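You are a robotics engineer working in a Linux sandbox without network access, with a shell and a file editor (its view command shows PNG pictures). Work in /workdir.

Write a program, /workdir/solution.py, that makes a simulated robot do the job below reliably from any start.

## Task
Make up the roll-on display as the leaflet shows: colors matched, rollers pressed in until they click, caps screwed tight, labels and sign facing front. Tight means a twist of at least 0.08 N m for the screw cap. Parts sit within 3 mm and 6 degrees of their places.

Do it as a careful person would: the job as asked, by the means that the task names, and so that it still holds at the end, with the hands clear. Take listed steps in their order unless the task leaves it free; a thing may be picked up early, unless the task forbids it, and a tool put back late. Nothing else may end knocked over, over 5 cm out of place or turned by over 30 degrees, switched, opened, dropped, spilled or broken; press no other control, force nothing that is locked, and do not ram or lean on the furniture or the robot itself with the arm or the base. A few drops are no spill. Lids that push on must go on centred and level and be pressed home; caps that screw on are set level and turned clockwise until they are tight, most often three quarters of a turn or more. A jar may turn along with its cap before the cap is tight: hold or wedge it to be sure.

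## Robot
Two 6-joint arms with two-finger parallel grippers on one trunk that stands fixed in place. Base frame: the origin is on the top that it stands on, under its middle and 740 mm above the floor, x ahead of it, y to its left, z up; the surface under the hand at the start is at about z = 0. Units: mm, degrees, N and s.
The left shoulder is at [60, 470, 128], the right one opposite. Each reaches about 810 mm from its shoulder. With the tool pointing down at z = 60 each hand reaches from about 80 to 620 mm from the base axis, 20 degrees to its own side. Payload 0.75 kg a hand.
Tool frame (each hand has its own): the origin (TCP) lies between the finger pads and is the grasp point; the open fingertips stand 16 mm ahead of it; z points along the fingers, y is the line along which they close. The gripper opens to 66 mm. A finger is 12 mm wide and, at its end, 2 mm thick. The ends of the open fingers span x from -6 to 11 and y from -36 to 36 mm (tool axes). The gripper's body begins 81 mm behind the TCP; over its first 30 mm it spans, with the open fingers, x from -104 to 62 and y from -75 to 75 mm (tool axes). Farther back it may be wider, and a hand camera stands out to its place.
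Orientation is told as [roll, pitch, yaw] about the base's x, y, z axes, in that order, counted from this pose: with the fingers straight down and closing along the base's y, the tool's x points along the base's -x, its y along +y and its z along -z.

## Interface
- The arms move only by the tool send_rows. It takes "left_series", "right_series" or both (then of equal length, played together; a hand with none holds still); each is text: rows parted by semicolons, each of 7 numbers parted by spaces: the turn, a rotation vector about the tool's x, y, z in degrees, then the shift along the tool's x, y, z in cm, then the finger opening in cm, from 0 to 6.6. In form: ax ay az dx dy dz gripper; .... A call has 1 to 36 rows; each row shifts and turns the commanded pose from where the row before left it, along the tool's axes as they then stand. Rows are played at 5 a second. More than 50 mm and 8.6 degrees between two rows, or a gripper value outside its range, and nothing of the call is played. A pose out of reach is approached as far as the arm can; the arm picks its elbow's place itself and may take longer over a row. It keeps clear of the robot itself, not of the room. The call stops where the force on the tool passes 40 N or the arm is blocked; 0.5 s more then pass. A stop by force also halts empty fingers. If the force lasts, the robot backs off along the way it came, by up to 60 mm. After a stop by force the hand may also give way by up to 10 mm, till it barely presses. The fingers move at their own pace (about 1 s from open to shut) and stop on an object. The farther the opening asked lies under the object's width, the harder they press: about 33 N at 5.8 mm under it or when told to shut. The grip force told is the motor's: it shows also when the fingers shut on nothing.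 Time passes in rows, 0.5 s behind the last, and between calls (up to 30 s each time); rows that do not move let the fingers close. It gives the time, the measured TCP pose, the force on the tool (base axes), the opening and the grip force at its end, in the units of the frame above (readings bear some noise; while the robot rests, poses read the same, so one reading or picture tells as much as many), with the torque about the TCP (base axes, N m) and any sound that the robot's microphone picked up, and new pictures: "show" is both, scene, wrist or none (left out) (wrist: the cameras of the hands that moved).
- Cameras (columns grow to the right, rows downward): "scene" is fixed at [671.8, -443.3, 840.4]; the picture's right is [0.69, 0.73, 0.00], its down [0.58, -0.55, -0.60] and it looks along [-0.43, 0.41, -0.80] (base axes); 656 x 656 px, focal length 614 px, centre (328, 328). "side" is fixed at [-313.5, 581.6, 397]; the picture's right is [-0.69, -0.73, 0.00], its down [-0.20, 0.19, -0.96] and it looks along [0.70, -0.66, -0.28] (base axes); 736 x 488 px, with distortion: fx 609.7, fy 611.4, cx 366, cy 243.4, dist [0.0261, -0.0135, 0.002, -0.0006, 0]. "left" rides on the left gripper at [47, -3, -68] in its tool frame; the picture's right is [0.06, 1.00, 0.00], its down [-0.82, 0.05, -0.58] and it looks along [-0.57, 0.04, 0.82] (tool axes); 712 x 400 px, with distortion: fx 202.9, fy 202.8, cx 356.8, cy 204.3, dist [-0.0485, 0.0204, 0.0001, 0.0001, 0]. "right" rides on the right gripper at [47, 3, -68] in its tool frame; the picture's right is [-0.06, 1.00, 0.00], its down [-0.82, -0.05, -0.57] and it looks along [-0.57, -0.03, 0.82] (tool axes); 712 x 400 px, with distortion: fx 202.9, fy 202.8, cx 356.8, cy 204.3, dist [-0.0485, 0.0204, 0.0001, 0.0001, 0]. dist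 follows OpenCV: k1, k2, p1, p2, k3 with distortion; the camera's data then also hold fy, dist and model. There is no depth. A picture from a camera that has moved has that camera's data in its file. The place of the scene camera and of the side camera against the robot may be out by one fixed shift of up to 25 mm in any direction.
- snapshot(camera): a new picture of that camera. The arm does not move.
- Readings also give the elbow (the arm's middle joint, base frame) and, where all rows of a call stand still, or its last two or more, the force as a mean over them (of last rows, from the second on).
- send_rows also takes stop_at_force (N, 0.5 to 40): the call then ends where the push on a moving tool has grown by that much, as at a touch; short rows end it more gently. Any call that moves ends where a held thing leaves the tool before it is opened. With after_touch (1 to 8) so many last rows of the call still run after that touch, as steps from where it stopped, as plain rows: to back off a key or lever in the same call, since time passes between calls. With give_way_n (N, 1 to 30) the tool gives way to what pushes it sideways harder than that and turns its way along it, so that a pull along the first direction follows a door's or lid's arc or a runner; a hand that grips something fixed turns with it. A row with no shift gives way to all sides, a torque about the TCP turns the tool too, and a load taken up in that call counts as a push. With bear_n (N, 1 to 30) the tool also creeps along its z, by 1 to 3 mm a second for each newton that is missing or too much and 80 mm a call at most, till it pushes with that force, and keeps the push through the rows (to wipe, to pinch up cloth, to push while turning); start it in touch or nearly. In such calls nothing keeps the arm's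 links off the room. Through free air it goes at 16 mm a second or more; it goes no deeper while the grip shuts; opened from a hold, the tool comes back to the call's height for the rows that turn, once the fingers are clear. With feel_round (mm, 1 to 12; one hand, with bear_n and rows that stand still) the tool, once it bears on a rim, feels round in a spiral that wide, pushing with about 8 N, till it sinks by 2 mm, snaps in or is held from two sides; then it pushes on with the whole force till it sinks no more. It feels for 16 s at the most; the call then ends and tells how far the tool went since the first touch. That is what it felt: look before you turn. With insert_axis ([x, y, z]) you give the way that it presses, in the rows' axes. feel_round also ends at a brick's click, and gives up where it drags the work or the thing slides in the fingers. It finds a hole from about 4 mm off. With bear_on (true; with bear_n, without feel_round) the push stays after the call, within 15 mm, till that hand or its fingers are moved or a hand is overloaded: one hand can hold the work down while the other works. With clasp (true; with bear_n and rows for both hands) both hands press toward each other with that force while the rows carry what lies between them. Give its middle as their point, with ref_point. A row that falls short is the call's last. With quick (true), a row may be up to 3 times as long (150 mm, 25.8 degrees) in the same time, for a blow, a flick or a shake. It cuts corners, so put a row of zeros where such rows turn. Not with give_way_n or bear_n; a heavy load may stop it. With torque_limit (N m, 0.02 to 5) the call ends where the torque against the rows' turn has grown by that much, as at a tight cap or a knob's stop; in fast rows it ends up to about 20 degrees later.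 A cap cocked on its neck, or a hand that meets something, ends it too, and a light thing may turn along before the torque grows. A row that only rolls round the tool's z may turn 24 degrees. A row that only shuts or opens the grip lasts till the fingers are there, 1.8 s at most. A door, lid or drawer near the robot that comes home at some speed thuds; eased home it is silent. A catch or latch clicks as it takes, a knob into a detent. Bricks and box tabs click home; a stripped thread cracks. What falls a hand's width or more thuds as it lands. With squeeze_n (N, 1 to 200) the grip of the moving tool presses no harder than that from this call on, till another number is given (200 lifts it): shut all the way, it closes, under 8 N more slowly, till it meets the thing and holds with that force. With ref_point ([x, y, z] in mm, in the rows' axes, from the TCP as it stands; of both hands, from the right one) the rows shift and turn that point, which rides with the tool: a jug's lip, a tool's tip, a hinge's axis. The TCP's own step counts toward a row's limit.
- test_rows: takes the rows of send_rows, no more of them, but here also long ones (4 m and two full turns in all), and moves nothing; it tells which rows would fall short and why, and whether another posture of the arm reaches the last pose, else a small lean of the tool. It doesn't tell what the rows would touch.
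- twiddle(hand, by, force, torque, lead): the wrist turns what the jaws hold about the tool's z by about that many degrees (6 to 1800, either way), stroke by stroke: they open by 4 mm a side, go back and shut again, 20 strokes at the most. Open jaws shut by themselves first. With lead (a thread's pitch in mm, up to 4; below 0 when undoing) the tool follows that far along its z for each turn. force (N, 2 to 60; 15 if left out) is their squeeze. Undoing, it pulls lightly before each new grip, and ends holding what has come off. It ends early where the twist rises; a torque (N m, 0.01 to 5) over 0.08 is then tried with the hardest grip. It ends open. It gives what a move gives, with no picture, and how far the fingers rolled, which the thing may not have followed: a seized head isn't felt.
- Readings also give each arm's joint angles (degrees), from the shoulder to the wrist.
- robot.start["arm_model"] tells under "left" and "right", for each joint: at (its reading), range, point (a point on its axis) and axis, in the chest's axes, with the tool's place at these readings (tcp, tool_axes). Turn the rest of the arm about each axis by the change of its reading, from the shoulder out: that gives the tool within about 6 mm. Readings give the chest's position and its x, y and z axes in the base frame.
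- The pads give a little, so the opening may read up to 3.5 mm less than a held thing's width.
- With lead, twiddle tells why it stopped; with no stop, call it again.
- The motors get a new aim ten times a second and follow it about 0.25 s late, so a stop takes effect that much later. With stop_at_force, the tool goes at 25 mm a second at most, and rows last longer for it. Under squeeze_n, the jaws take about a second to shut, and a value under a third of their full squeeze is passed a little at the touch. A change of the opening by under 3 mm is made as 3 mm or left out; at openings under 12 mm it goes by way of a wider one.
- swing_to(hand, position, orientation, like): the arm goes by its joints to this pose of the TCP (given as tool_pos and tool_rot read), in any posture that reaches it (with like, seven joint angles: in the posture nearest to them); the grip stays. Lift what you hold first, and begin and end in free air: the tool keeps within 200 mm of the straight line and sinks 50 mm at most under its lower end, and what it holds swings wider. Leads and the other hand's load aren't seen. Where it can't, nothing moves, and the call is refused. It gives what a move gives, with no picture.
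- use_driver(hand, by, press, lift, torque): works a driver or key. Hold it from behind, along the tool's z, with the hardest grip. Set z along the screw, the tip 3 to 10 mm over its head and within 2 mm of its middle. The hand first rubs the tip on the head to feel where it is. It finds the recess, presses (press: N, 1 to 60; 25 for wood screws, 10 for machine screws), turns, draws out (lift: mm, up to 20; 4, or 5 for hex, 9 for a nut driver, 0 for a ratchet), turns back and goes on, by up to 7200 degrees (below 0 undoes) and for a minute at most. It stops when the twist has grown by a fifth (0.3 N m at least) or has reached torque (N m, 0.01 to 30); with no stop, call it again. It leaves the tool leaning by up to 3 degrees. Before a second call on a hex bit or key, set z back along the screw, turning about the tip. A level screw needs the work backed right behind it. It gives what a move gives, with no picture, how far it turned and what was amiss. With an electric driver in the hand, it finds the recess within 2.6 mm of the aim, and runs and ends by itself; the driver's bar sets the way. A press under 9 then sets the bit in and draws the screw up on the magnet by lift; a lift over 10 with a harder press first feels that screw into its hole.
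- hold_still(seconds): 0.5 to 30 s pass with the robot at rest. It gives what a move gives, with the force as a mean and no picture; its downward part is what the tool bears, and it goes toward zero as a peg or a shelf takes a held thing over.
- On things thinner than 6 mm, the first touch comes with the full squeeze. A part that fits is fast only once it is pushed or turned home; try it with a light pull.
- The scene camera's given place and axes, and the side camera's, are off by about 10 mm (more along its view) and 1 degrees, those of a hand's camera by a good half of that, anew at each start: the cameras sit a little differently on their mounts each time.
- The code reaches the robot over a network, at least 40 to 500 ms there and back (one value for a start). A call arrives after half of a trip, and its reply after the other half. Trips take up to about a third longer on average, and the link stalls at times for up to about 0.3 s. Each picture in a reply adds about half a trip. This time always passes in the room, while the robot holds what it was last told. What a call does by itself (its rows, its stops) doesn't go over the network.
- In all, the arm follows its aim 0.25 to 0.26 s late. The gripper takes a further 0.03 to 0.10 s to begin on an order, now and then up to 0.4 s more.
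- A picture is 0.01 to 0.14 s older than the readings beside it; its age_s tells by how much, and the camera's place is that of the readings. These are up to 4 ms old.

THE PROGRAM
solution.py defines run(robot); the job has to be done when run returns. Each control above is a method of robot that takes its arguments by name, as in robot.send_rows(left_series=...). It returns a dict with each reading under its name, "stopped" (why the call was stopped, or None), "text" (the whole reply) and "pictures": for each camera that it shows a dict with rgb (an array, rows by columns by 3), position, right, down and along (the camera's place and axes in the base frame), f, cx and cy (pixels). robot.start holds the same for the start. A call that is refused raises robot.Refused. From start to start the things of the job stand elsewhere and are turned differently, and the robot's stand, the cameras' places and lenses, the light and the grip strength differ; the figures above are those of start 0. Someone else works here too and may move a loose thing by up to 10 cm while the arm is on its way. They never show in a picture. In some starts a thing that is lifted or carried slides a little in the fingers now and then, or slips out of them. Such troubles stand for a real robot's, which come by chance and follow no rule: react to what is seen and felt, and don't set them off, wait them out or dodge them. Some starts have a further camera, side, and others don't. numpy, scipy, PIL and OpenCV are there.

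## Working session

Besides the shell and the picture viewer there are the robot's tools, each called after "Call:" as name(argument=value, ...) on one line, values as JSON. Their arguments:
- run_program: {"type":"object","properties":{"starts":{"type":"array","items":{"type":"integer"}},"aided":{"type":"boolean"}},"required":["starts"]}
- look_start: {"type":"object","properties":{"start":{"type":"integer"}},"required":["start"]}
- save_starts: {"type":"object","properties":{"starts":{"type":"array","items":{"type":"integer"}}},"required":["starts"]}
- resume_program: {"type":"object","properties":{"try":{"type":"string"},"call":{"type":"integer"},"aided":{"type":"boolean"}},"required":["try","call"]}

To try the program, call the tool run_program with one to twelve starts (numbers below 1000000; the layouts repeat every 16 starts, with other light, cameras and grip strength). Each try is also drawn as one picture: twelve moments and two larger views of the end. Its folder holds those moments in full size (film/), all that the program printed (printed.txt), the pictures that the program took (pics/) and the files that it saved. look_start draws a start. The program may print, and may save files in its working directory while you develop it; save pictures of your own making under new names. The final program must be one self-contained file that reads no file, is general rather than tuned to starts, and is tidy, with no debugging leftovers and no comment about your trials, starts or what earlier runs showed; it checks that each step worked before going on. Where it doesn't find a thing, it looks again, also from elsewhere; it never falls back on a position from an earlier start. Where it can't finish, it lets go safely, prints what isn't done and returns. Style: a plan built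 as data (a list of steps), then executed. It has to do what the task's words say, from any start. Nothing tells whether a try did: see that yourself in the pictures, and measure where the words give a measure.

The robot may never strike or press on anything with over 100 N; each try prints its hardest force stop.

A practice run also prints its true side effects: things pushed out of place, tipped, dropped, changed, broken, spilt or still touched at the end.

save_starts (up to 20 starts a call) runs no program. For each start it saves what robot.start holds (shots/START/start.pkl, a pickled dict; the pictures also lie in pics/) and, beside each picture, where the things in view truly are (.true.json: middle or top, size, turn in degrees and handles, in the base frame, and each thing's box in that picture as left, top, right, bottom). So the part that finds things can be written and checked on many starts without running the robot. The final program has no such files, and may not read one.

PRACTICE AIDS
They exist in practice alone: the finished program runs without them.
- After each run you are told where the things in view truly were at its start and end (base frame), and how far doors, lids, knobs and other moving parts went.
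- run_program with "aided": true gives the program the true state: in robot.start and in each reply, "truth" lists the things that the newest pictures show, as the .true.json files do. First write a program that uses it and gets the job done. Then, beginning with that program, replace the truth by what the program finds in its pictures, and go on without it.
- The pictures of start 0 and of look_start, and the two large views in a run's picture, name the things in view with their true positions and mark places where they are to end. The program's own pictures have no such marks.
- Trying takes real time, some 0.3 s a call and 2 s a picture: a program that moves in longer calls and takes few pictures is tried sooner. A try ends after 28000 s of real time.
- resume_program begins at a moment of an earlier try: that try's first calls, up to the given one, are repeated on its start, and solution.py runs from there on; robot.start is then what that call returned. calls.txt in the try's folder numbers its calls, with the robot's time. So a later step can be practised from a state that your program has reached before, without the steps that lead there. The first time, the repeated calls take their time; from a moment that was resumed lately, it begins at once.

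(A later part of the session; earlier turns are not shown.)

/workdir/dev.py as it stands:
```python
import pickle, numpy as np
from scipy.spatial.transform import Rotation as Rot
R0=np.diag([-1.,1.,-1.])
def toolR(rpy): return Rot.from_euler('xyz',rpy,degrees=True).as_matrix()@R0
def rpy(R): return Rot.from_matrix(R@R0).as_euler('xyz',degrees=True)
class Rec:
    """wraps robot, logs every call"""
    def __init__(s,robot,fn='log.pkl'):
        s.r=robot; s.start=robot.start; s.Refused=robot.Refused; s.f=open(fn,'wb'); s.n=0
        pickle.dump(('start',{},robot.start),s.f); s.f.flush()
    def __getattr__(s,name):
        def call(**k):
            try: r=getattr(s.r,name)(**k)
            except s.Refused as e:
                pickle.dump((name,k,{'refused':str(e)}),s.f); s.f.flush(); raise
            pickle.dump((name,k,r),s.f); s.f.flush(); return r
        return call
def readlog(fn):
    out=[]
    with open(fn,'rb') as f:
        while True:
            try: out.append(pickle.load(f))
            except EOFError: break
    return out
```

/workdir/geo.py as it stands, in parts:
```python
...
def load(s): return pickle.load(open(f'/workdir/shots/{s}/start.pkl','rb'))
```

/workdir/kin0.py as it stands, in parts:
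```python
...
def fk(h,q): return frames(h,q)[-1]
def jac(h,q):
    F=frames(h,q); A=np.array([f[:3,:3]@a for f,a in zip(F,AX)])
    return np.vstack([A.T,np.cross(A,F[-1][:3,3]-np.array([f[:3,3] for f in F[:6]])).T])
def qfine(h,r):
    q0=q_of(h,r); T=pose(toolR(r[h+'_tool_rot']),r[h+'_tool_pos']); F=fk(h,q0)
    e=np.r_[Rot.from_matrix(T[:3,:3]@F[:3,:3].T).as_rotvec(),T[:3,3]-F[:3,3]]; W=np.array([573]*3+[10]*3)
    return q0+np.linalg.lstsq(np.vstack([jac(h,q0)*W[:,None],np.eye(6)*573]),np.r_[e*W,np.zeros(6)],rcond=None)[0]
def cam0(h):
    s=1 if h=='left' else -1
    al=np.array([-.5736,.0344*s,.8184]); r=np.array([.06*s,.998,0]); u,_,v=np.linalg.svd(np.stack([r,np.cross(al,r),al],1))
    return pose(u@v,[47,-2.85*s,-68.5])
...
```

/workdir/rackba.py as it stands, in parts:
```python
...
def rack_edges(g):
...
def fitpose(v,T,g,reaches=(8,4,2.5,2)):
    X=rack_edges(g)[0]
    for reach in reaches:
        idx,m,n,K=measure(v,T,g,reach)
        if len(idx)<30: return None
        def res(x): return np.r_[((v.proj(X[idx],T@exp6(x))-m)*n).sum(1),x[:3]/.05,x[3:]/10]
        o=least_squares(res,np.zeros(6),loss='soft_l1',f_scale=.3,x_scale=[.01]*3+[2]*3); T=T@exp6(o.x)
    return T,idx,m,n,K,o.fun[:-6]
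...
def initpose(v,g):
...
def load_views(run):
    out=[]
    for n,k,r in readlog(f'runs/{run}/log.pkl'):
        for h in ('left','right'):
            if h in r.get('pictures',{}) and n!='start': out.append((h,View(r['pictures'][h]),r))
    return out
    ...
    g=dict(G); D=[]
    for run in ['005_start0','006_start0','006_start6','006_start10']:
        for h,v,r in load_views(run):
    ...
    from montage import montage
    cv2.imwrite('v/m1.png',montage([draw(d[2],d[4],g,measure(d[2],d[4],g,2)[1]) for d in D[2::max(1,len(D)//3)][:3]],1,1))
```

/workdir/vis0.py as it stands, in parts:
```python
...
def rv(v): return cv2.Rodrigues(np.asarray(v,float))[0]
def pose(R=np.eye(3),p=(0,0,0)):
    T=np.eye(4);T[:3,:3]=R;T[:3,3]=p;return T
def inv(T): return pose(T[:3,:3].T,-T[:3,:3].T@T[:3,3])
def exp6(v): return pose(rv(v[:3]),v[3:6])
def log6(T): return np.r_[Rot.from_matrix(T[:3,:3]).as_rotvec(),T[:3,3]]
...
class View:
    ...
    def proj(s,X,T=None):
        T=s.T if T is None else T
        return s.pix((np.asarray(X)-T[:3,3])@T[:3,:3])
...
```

Call:
run_program(starts=[0])

```text
start 0: the program ran to its end; ended at 56 s after 51 calls; force stops 0; side effects: none; picture: runs/008_start0/film.png
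truly, at the start (base frame, mm): lavender oil bottle middle [389.0, 362.0, 38.0], turned -126.0 degrees; rose oil bottle middle [455.0, 13.0, 38.0], turned -28.0 degrees; orange oil bottle middle [214.0, 190.0, 38.0], turned 60.0 degrees; lemon oil bottle middle [252.0, 262.0, 38.0], turned 94.0 degrees; mint oil bottle middle [318.0, 281.0, 38.0], turned -136.0 degrees; juniper oil bottle middle [498.0, 329.0, 38.0], turned 65.0 degrees; wooden sign middle [431.0, -367.0, 76.0], turned -83.0 degrees; roller plug middle [92.0, -247.0, 9.0], turned 52.0 degrees; screw cap middle [344.0, -364.0, 17.0], turned -128.0 degrees; roller plug middle [279.0, -177.0, 9.0], turned -29.0 degrees; screw cap middle [142.0, -363.0, 17.0], turned -100.0 degrees; roller plug middle [388.0, 196.0, 9.0], turned -7.0 degrees; screw cap middle [249.0, -263.0, 17.0], turned -86.0 degrees; roller plug middle [463.0, 144.0, 9.0], turned -138.0 degrees; screw cap middle [307.0, -447.0, 17.0], turned -125.0 degrees; roller plug middle [457.0, -81.0, 9.0], turned 33.0 degrees
truly, at the end (base frame, mm): lavender oil bottle middle [389.0, 362.0, 38.0], turned -126.0 degrees; rose oil bottle middle [455.0, 13.0, 38.0], turned -28.0 degrees; orange oil bottle middle [214.0, 190.0, 38.0], turned 60.0 degrees; lemon oil bottle middle [252.0, 262.0, 38.0], turned 94.0 degrees; mint oil bottle middle [318.0, 281.0, 38.0], turned -136.0 degrees; juniper oil bottle middle [498.0, 329.0, 38.0], turned 65.0 degrees; wooden sign middle [431.0, -367.0, 76.0], turned -83.0 degrees; roller plug middle [92.0, -247.0, 9.0], turned 52.0 degrees; screw cap middle [344.0, -364.0, 17.0], turned -128.0 degrees; roller plug middle [279.0, -177.0, 9.0], turned -29.0 degrees; screw cap middle [142.0, -363.0,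 17.0], turned -100.0 degrees; roller plug middle [388.0, 196.0, 9.0], turned -7.0 degrees; screw cap middle [249.0, -263.0, 17.0], turned -86.0 degrees; roller plug middle [463.0, 144.0, 9.0], turned -138.0 degrees; screw cap middle [307.0, -447.0, 17.0], turned -125.0 degrees; roller plug middle [457.0, -81.0, 9.0], turned 33.0 degrees
```

```bash
cd /workdir; python3 - <<'E'
import pickle,numpy as np
np.set_printoptions(precision=2,suppress=True,linewidth=220,sign=' ',floatmode='fixed')
d=pickle.load(open('runs/008_start0/fr.pkl','rb'))
n=len(d)//2
for a,b in zip(d[:n],d[n:]):
    print(np.degrees(a[2][:1]),np.degrees(a[3]-a[4]),np.degrees(b[3]-b[4]),a[5]['left_force'],a[5]['left_ft_torque'])
E
```

```text
[-4.00] [-0.26 -2.21 -0.89  0.05 -0.40 -0.33] [-0.08 -2.04 -1.33 -0.30 -0.20 -0.03] [0.2, -0.6, -1.6] [0.11, 0.05, -0.02]
[ 3.00] [ 0.14 -0.08  0.28  0.10 -0.10  0.27] [ 0.28 -0.03  0.25  0.27 -0.07  0.13] [0.2, -0.3, 1.5] [-0.1, -0.02, 0.01]
[ 0.15] [ 0.02 -0.10 -0.15  0.22  0.14  0.19] [ 0.27 -0.19  0.03  0.03 -0.24  0.22] [0.1, -1.2, 2.0] [0.08, 0.1, 0.04]
[ 0.15] [ 0.20 -0.03 -0.09  0.01  0.30  0.37] [ 0.20 -0.07 -0.23  0.16  0.08  0.16] [-0.1, 0.1, 1.9] [-0.02, -0.02, -0.04]
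[ 0.15] [ 0.04 -0.13 -0.04  0.21  0.28  0.22] [ 0.14 -0.19 -0.15 -0.04  0.26  0.13] [0.3, 0.7, 1.3] [-0.06, -0.09, 0.01]
[ 0.15] [ 0.12 -0.23  0.01  0.17  0.10 -0.11] [ 0.05 -0.22 -0.05  0.16  0.03  0.11] [-0.9, 0.7, 0.5] [-0.06, -0.04, 0.0]
[ 0.15] [ 0.03 -0.12 -0.23  0.05  0.25 -0.21] [ 0.11 -0.20 -0.10 -0.06  0.12  0.19] [0.4, -0.4, 1.8] [0.02, 0.02, -0.03]
[ 0.15] [ 0.14  0.04 -0.37  0.07  0.41 -0.07] [ 0.16 -0.09  0.02  0.10  0.29  0.23] [1.1, -1.2, 1.4] [-0.02, 0.01, 0.01]
[ 0.15] [ 0.27 -0.11 -0.26 -0.06  0.08  0.03] [ 0.16 -0.21  0.15  0.02  0.13  0.32] [-0.4, 1.8, 0.6] [-0.06, -0.05, -0.01]
[ 0.15] [ 0.22 -0.03 -0.19  0.07  0.22  0.09] [ 0.06 -0.26  0.14  0.15  0.20  0.25] [1.0, -0.7, 1.8] [0.03, 0.08, -0.01]
[ 0.15] [ 0.26 -0.32 -0.14 -0.02 -0.06  0.14] [ 0.15 -0.23  0.07  0.03  0.24 -0.01] [-1.4, 1.7, -0.4] [-0.08, -0.01, -0.02]
[ 0.15] [ 0.17 -0.17 -0.14  0.06  0.07  0.13] [ 0.03 -0.27  0.00  0.17  0.19 -0.05] [0.4, -0.3, 0.4] [-0.04, -0.02, 0.0]
[ 0.15] [ 0.10 -0.03 -0.37  0.24  0.33  0.11] [ 0.15 -0.45  0.13  0.01 -0.12  0.10] [0.3, 0.5, 1.1] [0.02, 0.0, 0.03]
[ 0.15] [ 0.22 -0.05 -0.19 -0.03  0.40  0.23] [ 0.12 -0.33 -0.23  0.16  0.25  0.16] [-0.1, -0.2, 1.1] [-0.04, 0.02, 0.05]
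[ 0.15] [-0.00 -0.15 -0.07  0.14  0.22  0.08] [ 0.06 -0.18 -0.16  0.25  0.41  0.21] [-0.4, -0.3, 1.1] [-0.01, -0.02, 0.01]
[ 0.15] [ 0.07 -0.32  0.05  0.06 -0.03  0.16] [ 0.13 -0.35 -0.01  0.19  0.10 -0.12] [-0.6, 1.7, 0.4] [-0.05, -0.01, 0.0]
[ 0.15] [ 0.10 -0.20 -0.22  0.17  0.26  0.29] [ 0.18 -0.22 -0.05 -0.07  0.26 -0.09] [1.1, -1.4, 0.9] [0.07, 0.06, 0.02]
[ 0.15] [ 0.17 -0.14 -0.11  0.07  0.36 -0.08] [ 0.10 -0.12  0.00  0.09  0.20 -0.17] [0.1, 1.0, 0.8] [-0.08, -0.04, 0.03]
[ 0.00] [ 0.16 -0.18 -0.10 -0.02  0.31 -0.08] [ 0.08 -0.13 -0.05  0.09  0.21 -0.13] [0.3, 1.5, -0.1] [-0.07, -0.02, -0.02]
[ 0.00] [ 0.17 -0.20 -0.12 -0.04  0.29 -0.07] [ 0.09 -0.12 -0.12  0.10  0.18 -0.12] [-0.3, 0.5, 0.6] [-0.12, -0.03, -0.01]
[ 0.00] [ 0.14 -0.21 -0.18 -0.01  0.31 -0.09] [ 0.09 -0.15 -0.14  0.11  0.14 -0.13] [-0.5, 1.6, 0.2] [-0.07, -0.03, 0.03]
[ 0.00] [ 0.15 -0.23 -0.20 -0.01  0.30 -0.08] [ 0.08 -0.14 -0.19  0.10  0.18 -0.13] [0.2, 0.9, 0.7] [-0.06, -0.01, 0.0]
[ 0.00] [ 0.16 -0.26 -0.18 -0.04  0.28 -0.08] [ 0.08 -0.14 -0.22  0.11  0.17 -0.13] [-0.6, 1.9, -0.6] [-0.05, -0.02, 0.0]
[ 0.00] [ 0.15 -0.27 -0.21 -0.04  0.29 -0.08] [ 0.07 -0.19 -0.19  0.11  0.10 -0.14] [-0.5, 1.4, 0.2] [-0.1, -0.04, 0.03]
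[-1.40] [-0.13 -1.65 -0.81 -0.22 -0.35 -0.04] [-0.28 -1.58 -0.72 -0.08 -0.43 -0.23] [-1.4, 1.6, -1.2] [0.1, 0.04, -0.01]
```

```bash
cd /workdir; cat > k4.py <<'E'
from kin0 import *
from rackba import *
# pose + information per view, then per-start calibration
g=dict(G,pk=34.2,sl=114.2,l0=7.8,l1=23.7)
X0=rack_edges(g)[0]
out={}
_,D=pickle.load(open('rackba.pkl','rb'))
for st,runs in {'0':['005_start0','006_start0'],'6':['006_start6'],'10':['006_start10']}.items():
    obs=[];views=[]
    for run in runs:
        for h,v,r in load_views(run):
            views.append((h,v,{k:x for k,x in r.items() if k!='pictures'}))
            o=initpose(v,g)
            f=o and fitpose(v,o[0],g)
            if not f or len(f[1])<120: continue
            T,idx,m,n,K,res=f
            fn=lambda T:((v.proj(X0[idx],T)-m)*n).sum(1)
            J=np.stack([(fn(T@exp6(e*1e-4))-fn(T))/1e-4 for e in np.eye(6)],1)
            C=np.linalg.inv(J.T@J)*.4**2+np.diag([np.radians(.05)**2]*3+[.15**2]*3)
            obs.append((h,qfine(h,r),T,np.linalg.cholesky(np.linalg.inv(C)).T))
    def res(x,raw=False):
        F=pose(rv([0,0,x[2]]),[x[0],x[1],0]); o=[]
        for h,q,T,W in obs:
            p=x[3:15] if h=='left' else x[15:]
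            e=log6(inv(F@T)@fk(h,q+p[6:])@cam0(h)@exp6(p[:6])); o.append(e if raw else W@e)
        return np.array(o) if raw else np.r_[np.ravel(o),x[3:]/np.tile([.02]*3+[6]*3+[.03]*6,2)]
    o=least_squares(res,np.r_[350,-30,0,np.zeros(24)],loss='soft_l1',f_scale=1.5,x_scale='jac'); x=o.x
    print(st,x[:3],'chi',np.sqrt((o.fun**2).mean()))
    e=res(x,True); print(np.degrees(e[:,:3]).std(0),e[:,3:].std(0))
    sd=np.sqrt(np.diag(np.linalg.inv(o.jac.T@o.jac)))
    for p,s in ((x[3:15],sd[3:15]),(x[15:],sd[15:])): print('   he',np.degrees(p[:3]),p[3:6],'dq',np.degrees(p[6:]),'sd',np.degrees(s[:3]).round(2),s[3:6].round(2),np.degrees(s[6:]).round(2))
    out[st]=dict(F=pose(rv([0,0,x[2]]),[x[0],x[1],0]),left=x[3:15],right=x[15:])
    if st=='10':
      for (h,q,T,W),ee in list(zip(obs,e))[:0]: print(h,np.degrees(q).round(),np.degrees(ee[:3]),ee[3:],W@ee)
pickle.dump(out,open('cal0.pkl','wb'))
E
python3 k4.py
python3 - <<'E'
import sys; sys.path.insert(0,'/workdir')
from rackba import *
V=load_views('006_start10')
v=[v for h,v,r in V if h=='left'][1]
im=(255*(v.rgb[130:400,130:430,::-1]/255)**.55).astype(np.uint8)
im=cv2.resize(im,None,fx=4,fy=4,interpolation=cv2.INTER_CUBIC)
for x in range(140,430,20): cv2.putText(im,str(x),((x-130)*4-10,12),0,.4,(0,0,255)); cv2.line(im,((x-130)*4,15),((x-130)*4,1080),(0,0,255),1)
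for y in range(140,400,20): cv2.putText(im,str(y),(0,(y-130)*4),0,.4,(0,0,255)); cv2.line(im,(20,(y-130)*4),(1200,(y-130)*4),(0,0,255),1)
cv2.imwrite('v/m1.png',im)
E
```

```text
0 [352.338 -28.253   0.002] chi 1.123941641679779
[0.172 0.139 0.059] [0.305 0.941 1.179]
   he [-0.386 -0.137  0.272] [ 0.502 -0.88  -0.475] dq [-0.177  0.033  0.297  1.084 -0.715  0.733] sd [0.03 0.56 0.79] [0.83 0.15 0.18] [0.03 0.04 0.05 0.03 0.05 0.97]
   he [-0.22  -0.423  0.251] [ 2.583 -1.01   3.268] dq [-0.18  -0.083  0.217  0.903 -1.262  1.294] sd [0.03 0.58 0.83] [0.82 0.15 0.19] [0.03 0.04 0.05 0.03 0.05 1.01]
6 [351.983 -30.295   0.007] chi 1.1218191332967942
[0.207 0.104 0.066] [0.362 1.017 0.763]
   he [-0.283  0.172  0.004] [ 3.839 -3.072 -8.227] dq [ 2.551 -0.378  0.233 -5.811  0.655  0.028] sd [0.03 0.55 0.77] [0.91 0.16 0.17] [0.03 0.04 0.05 0.03 0.05 0.95]
   he [ 0.088 -0.479  0.738] [-0.156 -0.763 -6.275] dq [ 0.29   0.061  0.183 -0.566 -0.993  2.608] sd [0.04 0.66 0.94] [1.04 0.16 0.19] [0.03 0.04 0.06 0.03 0.05 1.15]
10 [353.177 -33.96   -0.007] chi 0.7518077390948258
[0.105 0.079 0.066] [0.28  0.457 0.385]
   he [-0.636 -0.951  0.128] [-0.437  3.345 -5.834] dq [ 0.668 -0.105 -0.177 -3.207 -1.462  1.476] sd [0.03 0.61 0.85] [0.88 0.14 0.16] [0.03 0.04 0.06 0.03 0.05 1.05]
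   he [-0.335  0.175  0.265] [ 0.044 -5.206  3.487] dq [ 0.077 -0.004  0.191 -1.804 -0.07   0.261] sd [0.03 0.55 0.78] [0.83 0.13 0.17] [0.03 0.04 0.06 0.03 0.05 0.96]
```

View /workdir/v/m1.png

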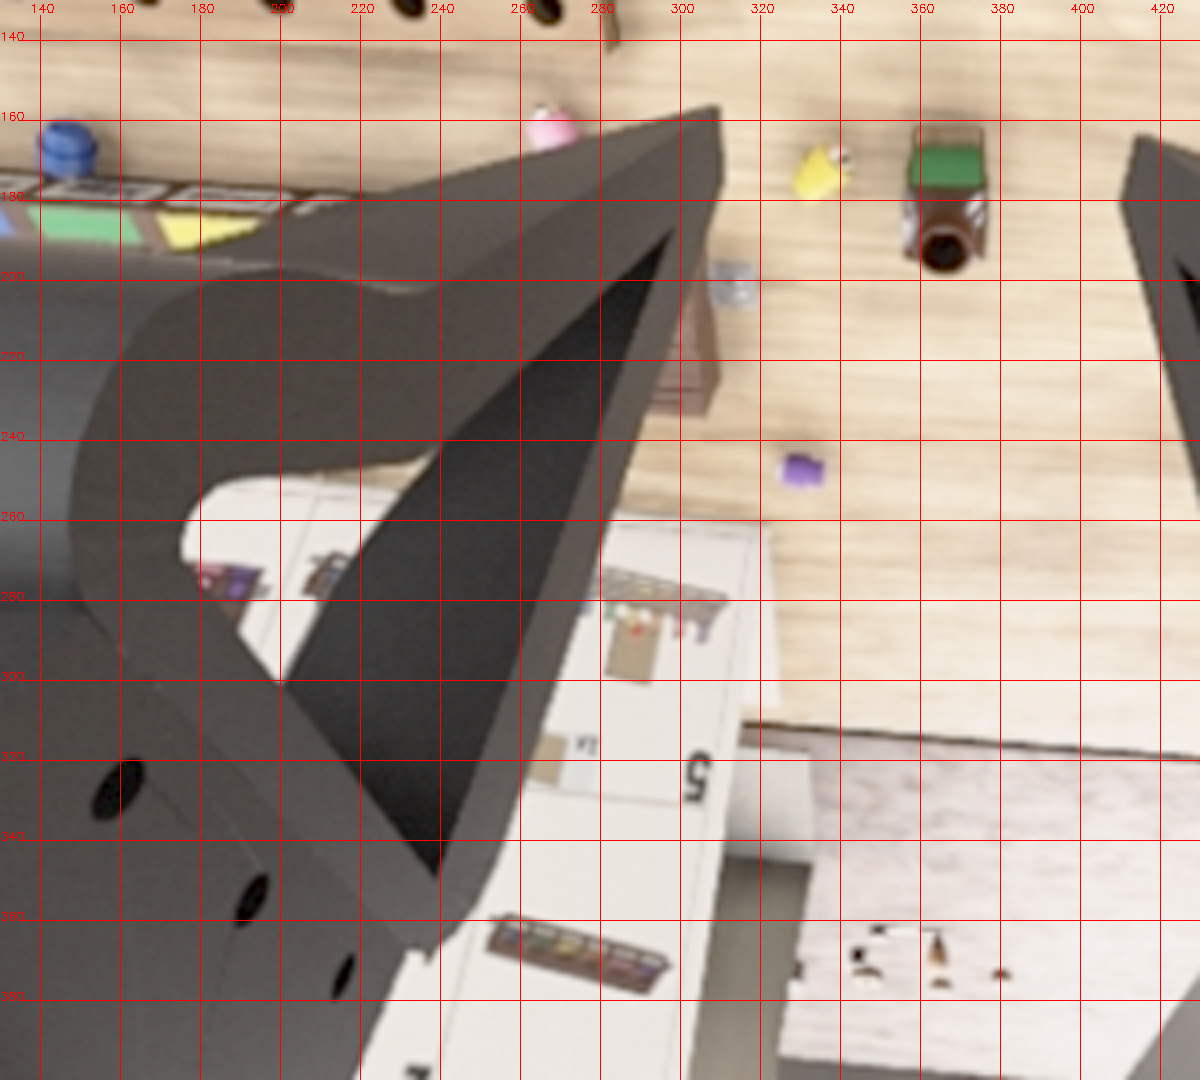

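```bash
cd /workdir; ls; wc -l *.py; cat dev.py geo.py vis0.py kin0.py
```

```text
__pycache__
boxcal.py
cal0.pkl
dev.py
geo.py
k1.py
k2.py
k3.py
k4.py
kin0.py
montage.py
pics
rackba.pkl
rackba.py
rect.py
runs
shots
solution.py
start0
v
vis0.py
   32 boxcal.py
   24 dev.py
    5 geo.py
   31 k1.py
   26 k2.py
   12 k3.py
   35 k4.py
   34 kin0.py
   12 montage.py
  121 rackba.py
    8 rect.py
   18 solution.py
   41 vis0.py
  399 total
import pickle, numpy as np
from scipy.spatial.transform import Rotation as Rot
R0=np.diag([-1.,1.,-1.])
def toolR(rpy): return Rot.from_euler('xyz',rpy,degrees=True).as_matrix()@R0
def rpy(R): return Rot.from_matrix(R@R0).as_euler('xyz',degrees=True)
class Rec:
    """wraps robot, logs every call"""
    def __init__(s,robot,fn='log.pkl'):
        s.r=robot; s.start=robot.start; s.Refused=robot.Refused; s.f=open(fn,'wb'); s.n=0
        pickle.dump(('start',{},robot.start),s.f); s.f.flush()
    def __getattr__(s,name):
        def call(**k):
            try: r=getattr(s.r,name)(**k)
            except s.Refused as e:
                pickle.dump((name,k,{'refused':str(e)}),s.f); s.f.flush(); raise
            pickle.dump((name,k,r),s.f); s.f.flush(); return r
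        return call
def readlog(fn):
    out=[]
    with open(fn,'rb') as f:
        while True:
            try: out.append(pickle.load(f))
            except EOFError: break
    return out
import numpy as np, pickle
from scipy.spatial.transform import Rotation as Rot
R0=np.diag([-1.,1.,-1.])
def toolR(rpy): return Rot.from_euler('xyz',rpy,degrees=True).as_matrix()@R0
def load(s): return pickle.load(open(f'/workdir/shots/{s}/start.pkl','rb'))
import numpy as np, cv2
from scipy.spatial.transform import Rotation as Rot
def rv(v): return cv2.Rodrigues(np.asarray(v,float))[0]
def pose(R=np.eye(3),p=(0,0,0)):
    T=np.eye(4);T[:3,:3]=R;T[:3,3]=p;return T
def inv(T): return pose(T[:3,:3].T,-T[:3,:3].T@T[:3,3])
def exp6(v): return pose(rv(v[:3]),v[3:6])
def log6(T): return np.r_[Rot.from_matrix(T[:3,:3]).as_rotvec(),T[:3,3]]
def tf(T,X): return np.asarray(X)@T[:3,:3].T+T[:3,3]
class View:
    def __init__(s,c,T=None):
        s.rgb=c['rgb']; s.img=c['rgb'].astype(np.float32); s.h,s.w=s.rgb.shape[:2]; s.lin=255*(s.img/255)**2.2
        s.f=np.array([c['f'],c.get('fy',c['f'])]); s.c=np.array([c['cx'],c['cy']])-0.5; s.d=np.array(c.get('dist',np.zeros(5)),float)
        u,_,v=np.linalg.svd(np.stack([c['right'],c['down'],c['along']],1)); s.T0=pose(u@v,c['position']); s.T=s.T0 if T is None else T
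    def pix(s,Y):
        z=np.maximum(Y[...,2],1e-3); x=Y[...,0]/z; y=Y[...,1]/z
        k1,k2,p1,p2,k3=s.d; r2=np.minimum(x*x+y*y,9); d=1+r2*(k1+r2*(k2+r2*k3))
        return np.stack([x*d+2*p1*x*y+p2*(r2+2*x*x), y*d+p1*(r2+2*y*y)+2*p2*x*y],-1)*s.f+s.c
    def proj(s,X,T=None):
        T=s.T if T is None else T
        return s.pix((np.asarray(X)-T[:3,3])@T[:3,:3])
    def rays_cam(s,u):
        m=(np.asarray(u,float)-s.c)/s.f; x=m.copy()
        k1,k2,p1,p2,k3=s.d
        for _ in range(12):
            r2=(x*x).sum(-1); d=1+r2*(k1+r2*(k2+r2*k3)); dd=1+r2*(3*k1+r2*(5*k2+7*r2*k3))
            t=np.stack([2*p1*x[...,0]*x[...,1]+p2*(r2+2*x[...,0]**2),p1*(r2+2*x[...,1]**2)+2*p2*x[...,0]*x[...,1]],-1)
            x=x+(m-t-x*d[...,None])/np.maximum(dd,d)[...,None]
        return np.concatenate([x,np.ones_like(x[...,:1])],-1)
    def onplane(s,u,z):
        d=s.rays_cam(u)@s.T[:3,:3].T; o=s.T[:3,3]
        return o+d*((z-o[2])/d[...,2])[...,None]
    def sample(s,u,img=None,interp=cv2.INTER_LINEAR):
        u=np.asarray(u,np.float32); sh=u.shape[:-1]; u=u.reshape(-1,1,2) if u.ndim!=3 else u
        o=cv2.remap(s.img if img is None else img,u,None,interp,borderMode=cv2.BORDER_REPLICATE)
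        return o.reshape(*sh,-1)
    def inside(s,u,m=2): return (u[...,0]>m)&(u[...,0]<s.w-1-m)&(u[...,1]>m)&(u[...,1]<s.h-1-m)
    def ortho(s,z,x0,x1,y0,y1,k,F=np.eye(4)):
        xs=np.arange(x1,x0,-1/k); ys=np.arange(y1,y0,-1/k)
        X=tf(F,np.stack([*np.meshgrid(xs,ys,indexing='ij'),np.full((len(xs),len(ys)),z)],-1))
        return cv2.remap(s.rgb,s.proj(X).astype(np.float32),None,cv2.INTER_CUBIC)
from vis0 import *
from dev import toolR
AX=np.array([[0,0,1],[0,1,0],[0,1,0],[0,0,1],[0,1,0],[0,0,1]],float)
LINK=np.array([[0,0,0],[0,0,0],[59.55,0,300],[0,0,200],[0,0,100],[0,0,104.75]],float); TCP=95.
def q_of(h,r):
    q=np.radians(np.array(r[h+'_joint angles'])[[0,1,3,4,5,6]])
    return q*([-1,1,1,-1,1,-1] if h=='left' else 1)
def frames(h,q):
    T=pose(p=[60,470 if h=='left' else -470,128]); out=[]
    for a,l,x in zip(AX,LINK,q): T=T@pose(rv(a*x),l); out.append(T)
    return out+[T@pose(p=[0,0,TCP])]
def fk(h,q): return frames(h,q)[-1]
def jac(h,q):
    F=frames(h,q); A=np.array([f[:3,:3]@a for f,a in zip(F,AX)])
    return np.vstack([A.T,np.cross(A,F[-1][:3,3]-np.array([f[:3,3] for f in F[:6]])).T])
def qfine(h,r):
    q0=q_of(h,r); T=pose(toolR(r[h+'_tool_rot']),r[h+'_tool_pos']); F=fk(h,q0)
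    e=np.r_[Rot.from_matrix(T[:3,:3]@F[:3,:3].T).as_rotvec(),T[:3,3]-F[:3,3]]; W=np.array([573]*3+[10]*3)
    return q0+np.linalg.lstsq(np.vstack([jac(h,q0)*W[:,None],np.eye(6)*573]),np.r_[e*W,np.zeros(6)],rcond=None)[0]
def cam0(h):
    s=1 if h=='left' else -1
    al=np.array([-.5736,.0344*s,.8184]); r=np.array([.06*s,.998,0]); u,_,v=np.linalg.svd(np.stack([r,np.cross(al,r),al],1))
    return pose(u@v,[47,-2.85*s,-68.5])
def ik(h,T,q0):
    q=np.array(q0,float)
    for _ in range(50):
        F=fk(h,q); e=np.r_[Rot.from_matrix(T[:3,:3]@F[:3,:3].T).as_rotvec(),T[:3,3]-F[:3,3]]
        if np.abs(e*([200]*3+[1]*3)).max()<1e-4: break
        W=np.array([200]*3+[1]*3); J=jac(h,q)*W[:,None]
        d=np.linalg.solve(J.T@J+np.eye(6)*1,J.T@(e*W)); q+=d*min(1,.3/abs(d).max())
    return q
def row(A,B,g):
    D=inv(A)@B
    return ' '.join(f'{x:.4f}' for x in [*np.degrees(Rot.from_matrix(D[:3,:3]).as_rotvec()),*(D[:3,3]/10),g])
```

```bash
cd /workdir; cat rackba.py k4.py; cat solution.py; cat montage.py
```

```text
from vis0 import *
from dev import readlog, toolR
import pickle, sys
from scipy.optimize import least_squares
np.set_printoptions(precision=3,suppress=True,linewidth=200)
G=dict(pitch=58.,H=30.,px=-27.,pw=14.,pl=44.,pk=34.,sx=44.3,sw=8.8,sl=114.,front=-36.3,back=58.,half=176.,lw=48.,l0=8.,l1=24.,bias=0.)
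def seg(a,b,n,inward,kind,vis=None):
    t=(np.arange(n)+.5)/n*.8+.1; a=np.array(a,float); b=np.array(b,float)
    return [(a+(b-a)*k,np.array(inward,float),(b-a)/np.linalg.norm(b-a),kind,vis) for k in t]
def rack_edges(g):
    E=[]; H=g['H']
    for i in range(6):
        y=(2.5-i)*g['pitch']; x0,x1=g['px']-g['pw']/2,g['px']+g['pw']/2; y0,y1=y-g['pl']/2,y+g['pl']/2
        E+=seg((x0,y0,H),(x0,y1,H),8,(1,0,0),i)+seg((x1,y0,H),(x1,y1,H),8,(-1,0,0),i)+seg((x0,y0,H),(x1,y0,H),4,(0,1,0),i)+seg((x0,y1,H),(x1,y1,H),4,(0,-1,0),i)
        k=g['pk']/2
        E+=seg((-k,y-k,H),(k,y-k,H),4,(0,1,0),6,(0,-1,0))+seg((-k,y+k,H),(k,y+k,H),4,(0,-1,0),6,(0,1,0))+seg((-k,y-k,H),(-k,y+k,H),4,(1,0,0),6,(-1,0,0))+seg((k,y-k,H),(k,y+k,H),4,(-1,0,0),6,(1,0,0))
        f=g['front']; y0,y1=y-g['lw']/2,y+g['lw']/2
        E+=seg((f,y0,g['l0']),(f,y1,g['l0']),4,(0,0,1),7,(-1,0,0))+seg((f,y0,g['l1']),(f,y1,g['l1']),4,(0,0,-1),7,(-1,0,0))+seg((f,y0,g['l0']),(f,y0,g['l1']),2,(0,1,0),7,(-1,0,0))+seg((f,y1,g['l0']),(f,y1,g['l1']),2,(0,-1,0),7,(-1,0,0))
    f,b,h=g['front'],g['back'],g['half']
    for z,s in ((H,-1),(0,1)):
        E+=seg((b,-h,z),(b,h,z),30,(-1,0,0),8,(s,0,0))+seg((f,-h,z),(f,h,z),30,(1,0,0),8,(-s,0,0))
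        for e in (1,-1): E+=seg((f,e*h,z),(-20,e*h,z),3,(0,-e,0),8,(0,s*e,0))+seg((20,e*h,z),(b,e*h,z),6,(0,-e,0),8,(0,s*e,0))
    x0,x1=g['sx']-g['sw']/2,g['sx']+g['sw']/2; l=g['sl']/2
    E+=seg((x0,-l,H),(x0,l,H),10,(1,0,0),6,(-1,0,0))+seg((x1,-l,H),(x1,l,H),10,(-1,0,0),6,(1,0,0))+seg((x0,l,H),(x1,l,H),2,(0,-1,0),6,(0,1,0))+seg((x0,-l,H),(x1,-l,H),2,(0,1,0),6,(0,-1,0))
    return [np.array(a) for a in zip(*[(e[0],e[1],e[2],e[3],e[4] or (0,0,1)) for e in E])]
HUES=[(245,295,.3),(305,352,.15),(12,34,.6),(44,65,.5),(105,165,.35),(205,240,.45)]
def classes(rgb):
    hsv=cv2.cvtColor((rgb/255).astype(np.float32).reshape(-1,1,3),cv2.COLOR_RGB2HSV).reshape(rgb.shape)
    out=np.full(rgb.shape[:-1],-1)
    for i,(a,b,s) in enumerate(HUES): out[(hsv[...,0]>a)&(hsv[...,0]<b)&(hsv[...,1]>s)&(hsv[...,2]>(.45 if i in(1,2,3) else .25))]=i
    return out
def search(v,u,n,reach,sign):
    t=np.arange(-reach-1,reach+1.01,.5)
    P=v.sample(u[:,None]+n[:,None]*t[:,None],v.lin,interp=cv2.INTER_CUBIC)
    D=P[:,4:]-P[:,:-4]; g=np.linalg.norm(D,axis=-1)*(D.sum(-1)*sign[:,None]>0)
    k=np.clip((g*(1-.3*(t[2:-2]/reach)**2)).argmax(1),1,g.shape[1]-2); i=np.arange(len(u))
    a,b,c=g[i,k-1],g[i,k],g[i,k+1]
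    off=t[2:-2][k]+.5*np.clip(.5*(a-c)/np.minimum(a-2*b+c,-1e-6),-1,1)
    return u+n*off[:,None],b*((b>=a)&(b>=c))
def measure(v,T,g,reach):
    X,I,Tn,K,V=rack_edges(g)
    u=v.proj(X,T); tn=v.proj(X+Tn,T)-u; n=np.stack([-tn[:,1],tn[:,0]],1); n/=np.linalg.norm(n,axis=1,keepdims=True)+1e-9
    d=((v.proj(X+I,T)-u)*n).sum(1); n*=np.sign(d)[:,None]; d=abs(d)
    to=T[:3,3]-X; ok=v.inside(u,6)&((to*V).sum(1)>0)&((-to@T[:3,2])>30)&(d>np.where(K==7,.5,.35))
    m,s=search(v,u,n,reach,np.where((K<6)|(K==7),1,-1))
    ci=v.sample(m+n*2.5); co=v.sample(m-n*2.5)
    brown=lambda c:(c[:,0]>c[:,2]*1.15+3)&(c[:,0]>c[:,1]*1.12)&(c[:,0]<170)
    good=np.where(K<6,(classes(ci)==K)&brown(co),np.where(K==6,brown(co)&(co[:,0]>45)&(ci[:,0]<.7*co[:,0]),np.where(K==7,(ci[:,2]>.6*ci[:,0])&(ci[:,2]>60)&brown(co),brown(ci)&(co[:,0]>ci[:,0]*1.3)&(co[:,0]>co[:,2]*1.2)&(co[:,0]<co[:,1]*1.4))))
    ok&=good&(s>3)
    return np.flatnonzero(ok),m[ok],n[ok],K[ok]
def fitpose(v,T,g,reaches=(8,4,2.5,2)):
    X=rack_edges(g)[0]
    for reach in reaches:
        idx,m,n,K=measure(v,T,g,reach)
        if len(idx)<30: return None
        def res(x): return np.r_[((v.proj(X[idx],T@exp6(x))-m)*n).sum(1),x[:3]/.05,x[3:]/10]
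        o=least_squares(res,np.zeros(6),loss='soft_l1',f_scale=.3,x_scale=[.01]*3+[2]*3); T=T@exp6(o.x)
    return T,idx,m,n,K,o.fun[:-6]
def blobs(v):
    c=classes(v.img); out=[]
    for i in range(6):
        n,lab,st,ce=cv2.connectedComponentsWithStats((c==i).astype(np.uint8))
        for k in range(1,n):
            if st[k,4]<25: continue
            yy,xx=np.nonzero(lab==k); P=v.onplane(np.stack([xx,yy],1),30)[:,:2]
            (cx,cy),(w,h),a=cv2.minAreaRect(P.astype(np.float32))
            if 34<max(w,h)<56 and 8<min(w,h)<22: out.append((i,np.array([cx,cy])))
    return out
def initpose(v,g):
    B=blobs(v); best=[]
    for i,a in B:
        for j,b in B:
            if j<=i: continue
            d=(a-b)/(j-i)
            if abs(np.linalg.norm(d)/g['pitch']-1)>.2 or d[1]<45: continue
            inl=[(k,c) for k,c in B if np.linalg.norm(c-(a-(k-i)*d))<9]
            if len(inl)>len(best): best=inl
    if len(best)<3: return None
    X=np.array([[g['px'],(2.5-k)*g['pitch'],g['H']] for k,c in best]); W=np.array([[*c,30] for k,c in best]); u=v.proj(W)
    d=W[0]-W[-1]; F=pose(rv([0,0,np.arctan2(-d[0],d[1])])); F[:3,3]=W.mean(0)-F[:3,:3]@X.mean(0); F[2,3]=0
    T=inv(F)@v.T
    o=least_squares(lambda x:np.r_[(v.proj(X,T@exp6(x))-u).ravel(),x[:3]/.04,x[3:]/10],np.zeros(6))
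    return T@exp6(o.x),F
def load_views(run):
    out=[]
    for n,k,r in readlog(f'runs/{run}/log.pkl'):
        for h in ('left','right'):
            if h in r.get('pictures',{}) and n!='start': out.append((h,View(r['pictures'][h]),r))
    return out
def draw(v,T,g,m=None):
    im=cv2.resize(v.rgb[...,::-1],None,fx=2,fy=2,interpolation=cv2.INTER_CUBIC)
    for p in v.proj(rack_edges(g)[0],T): cv2.circle(im,(int(p[0]*2+1),int(p[1]*2+1)),1,(0,0,255),-1)
    if m is not None:
        for p in m: cv2.circle(im,(int(p[0]*2+1),int(p[1]*2+1)),1,(0,255,0),-1)
    return im
if __name__=='__main__':
    g=dict(G); D=[]
    for run in ['005_start0','006_start0','006_start6','006_start10']:
        for h,v,r in load_views(run):
            o=initpose(v,g)
            if o is None: continue
            f=fitpose(v,o[0],g)
            if f is None or len(f[1])<120: continue
            D.append([run,h,v,r,f[0]])
    print(len(D))
    keys=[k for k in g if k not in('pitch','H')]+['H']
    for it in range(4):
        A=np.zeros((len(keys),)*2); b=np.zeros(len(keys)); rs=[]
        X0=rack_edges(g)[0]; dX=[(rack_edges({**g,k:g[k]+.1})[0]-X0) for k in keys]
        for d in D:
            v=d[2]; T,idx,m,n,K,r=fitpose(v,d[4],g,(3,2)); d[4]=T; sg=np.where((K<6)|(K==7),1,-1)
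            f=lambda X,T:((v.proj(X[idx],T)-m)*n).sum(1)+g['bias']*sg
            r=f(X0,T); Jp=np.stack([(f(X0,T@exp6(e))-r) for e in np.diag([1e-4]*3+[1e-2]*3)],1); Jg=np.stack([(f(X0+x,T)-r)/.1 if k!='bias' else sg for x,k in zip(dX,keys)],1)
            w=1/np.sqrt(1+(r/.25)**2); Jp*=w[:,None]; Jg*=w[:,None]; rs.append(np.c_[K,r])
            Q,_=np.linalg.qr(Jp); Jg-=Q@(Q.T@Jg); A+=Jg.T@Jg; b+=Jg.T@(r*w)
        dx=-np.linalg.solve(A+np.eye(len(keys))*.1,b)
        for k,x in zip(keys,dx): g[k]+=x*1.3
        rs=np.vstack(rs); print({k:round(float(x),2) for k,x in g.items()},[round(float(np.median(abs(rs[rs[:,0]==k,1]))),2) for k in range(9)])
    pickle.dump((g,[(d[0],d[1],{k:x for k,x in d[3].items() if k!='pictures'},d[4]) for d in D]),open('rackba.pkl','wb'))
    from montage import montage
    cv2.imwrite('v/m1.png',montage([draw(d[2],d[4],g,measure(d[2],d[4],g,2)[1]) for d in D[2::max(1,len(D)//3)][:3]],1,1))
from kin0 import *
from rackba import *
# pose + information per view, then per-start calibration
g=dict(G,pk=34.2,sl=114.2,l0=7.8,l1=23.7)
X0=rack_edges(g)[0]
out={}
_,D=pickle.load(open('rackba.pkl','rb'))
for st,runs in {'0':['005_start0','006_start0'],'6':['006_start6'],'10':['006_start10']}.items():
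    obs=[];views=[]
    for run in runs:
        for h,v,r in load_views(run):
            views.append((h,v,{k:x for k,x in r.items() if k!='pictures'}))
            o=initpose(v,g)
            f=o and fitpose(v,o[0],g)
            if not f or len(f[1])<120: continue
            T,idx,m,n,K,res=f
            fn=lambda T:((v.proj(X0[idx],T)-m)*n).sum(1)
            J=np.stack([(fn(T@exp6(e*1e-4))-fn(T))/1e-4 for e in np.eye(6)],1)
            C=np.linalg.inv(J.T@J)*.4**2+np.diag([np.radians(.05)**2]*3+[.15**2]*3)
            obs.append((h,qfine(h,r),T,np.linalg.cholesky(np.linalg.inv(C)).T))
    def res(x,raw=False):
        F=pose(rv([0,0,x[2]]),[x[0],x[1],0]); o=[]
        for h,q,T,W in obs:
            p=x[3:15] if h=='left' else x[15:]
            e=log6(inv(F@T)@fk(h,q+p[6:])@cam0(h)@exp6(p[:6])); o.append(e if raw else W@e)
        return np.array(o) if raw else np.r_[np.ravel(o),x[3:]/np.tile([.02]*3+[6]*3+[.03]*6,2)]
    o=least_squares(res,np.r_[350,-30,0,np.zeros(24)],loss='soft_l1',f_scale=1.5,x_scale='jac'); x=o.x
    print(st,x[:3],'chi',np.sqrt((o.fun**2).mean()))
    e=res(x,True); print(np.degrees(e[:,:3]).std(0),e[:,3:].std(0))
    sd=np.sqrt(np.diag(np.linalg.inv(o.jac.T@o.jac)))
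    for p,s in ((x[3:15],sd[3:15]),(x[15:],sd[15:])): print('   he',np.degrees(p[:3]),p[3:6],'dq',np.degrees(p[6:]),'sd',np.degrees(s[:3]).round(2),s[3:6].round(2),np.degrees(s[6:]).round(2))
    out[st]=dict(F=pose(rv([0,0,x[2]]),[x[0],x[1],0]),left=x[3:15],right=x[15:])
    if st=='10':
      for (h,q,T,W),ee in list(zip(obs,e))[:0]: print(h,np.degrees(q).round(),np.degrees(ee[:3]),ee[3:],W@ee)
pickle.dump(out,open('cal0.pkl','wb'))
import sys; sys.path.insert(0,'/workdir')
from dev import *
from kin0 import *
def run(robot):
    robot=Rec(robot); data=[]
    h='left'; p=[300,120,170]; o=[0,0,0]
    r=robot.swing_to(hand=h,position=p,orientation=o); T=pose(toolR(o),p); qc=ik(h,T,q_of(h,r))
    def step(dq,n=1,z=0):
        nonlocal qc
        rows=[row(fk(h,qc+dq*k/n),fk(h,qc+dq*(k+1)/n),6.6) for k in range(n)]+['0 0 0 0 0 0 6.6']*z; qc=qc+dq
        r=robot.send_rows(**{h+'_series':';'.join(rows)}); data.append((h,'move',dq,qc,qfine(h,r),r))
    a=np.radians(np.ones(6))
    for rep in range(2):
        step(-a*4,3); step(a*3,3)
        for k in range(16): step(a*.15,1,rep*2)
        for k in range(6): step(a*0)
        step(-a*1.4)
    pickle.dump(data,open('fr.pkl','wb'))
import sys, cv2, numpy as np
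def montage(files, cols, scale=1.0):
    ims=[cv2.imread(f) if isinstance(f,str) else f for f in files]
    ims=[cv2.resize(i,None,fx=scale,fy=scale,interpolation=cv2.INTER_CUBIC if scale>1 else cv2.INTER_AREA) for i in ims]
    h=max(i.shape[0] for i in ims); w=max(i.shape[1] for i in ims)
    rows=(len(ims)+cols-1)//cols
    out=np.zeros((rows*h,cols*w,3),np.uint8)
    for k,i in enumerate(ims):
        r,c=divmod(k,cols); out[r*h:r*h+i.shape[0],c*w:c*w+i.shape[1]]=i
    return out
if __name__=='__main__':
    cv2.imwrite(sys.argv[1],montage(sys.argv[4:],int(sys.argv[2]),float(sys.argv[3])))
```

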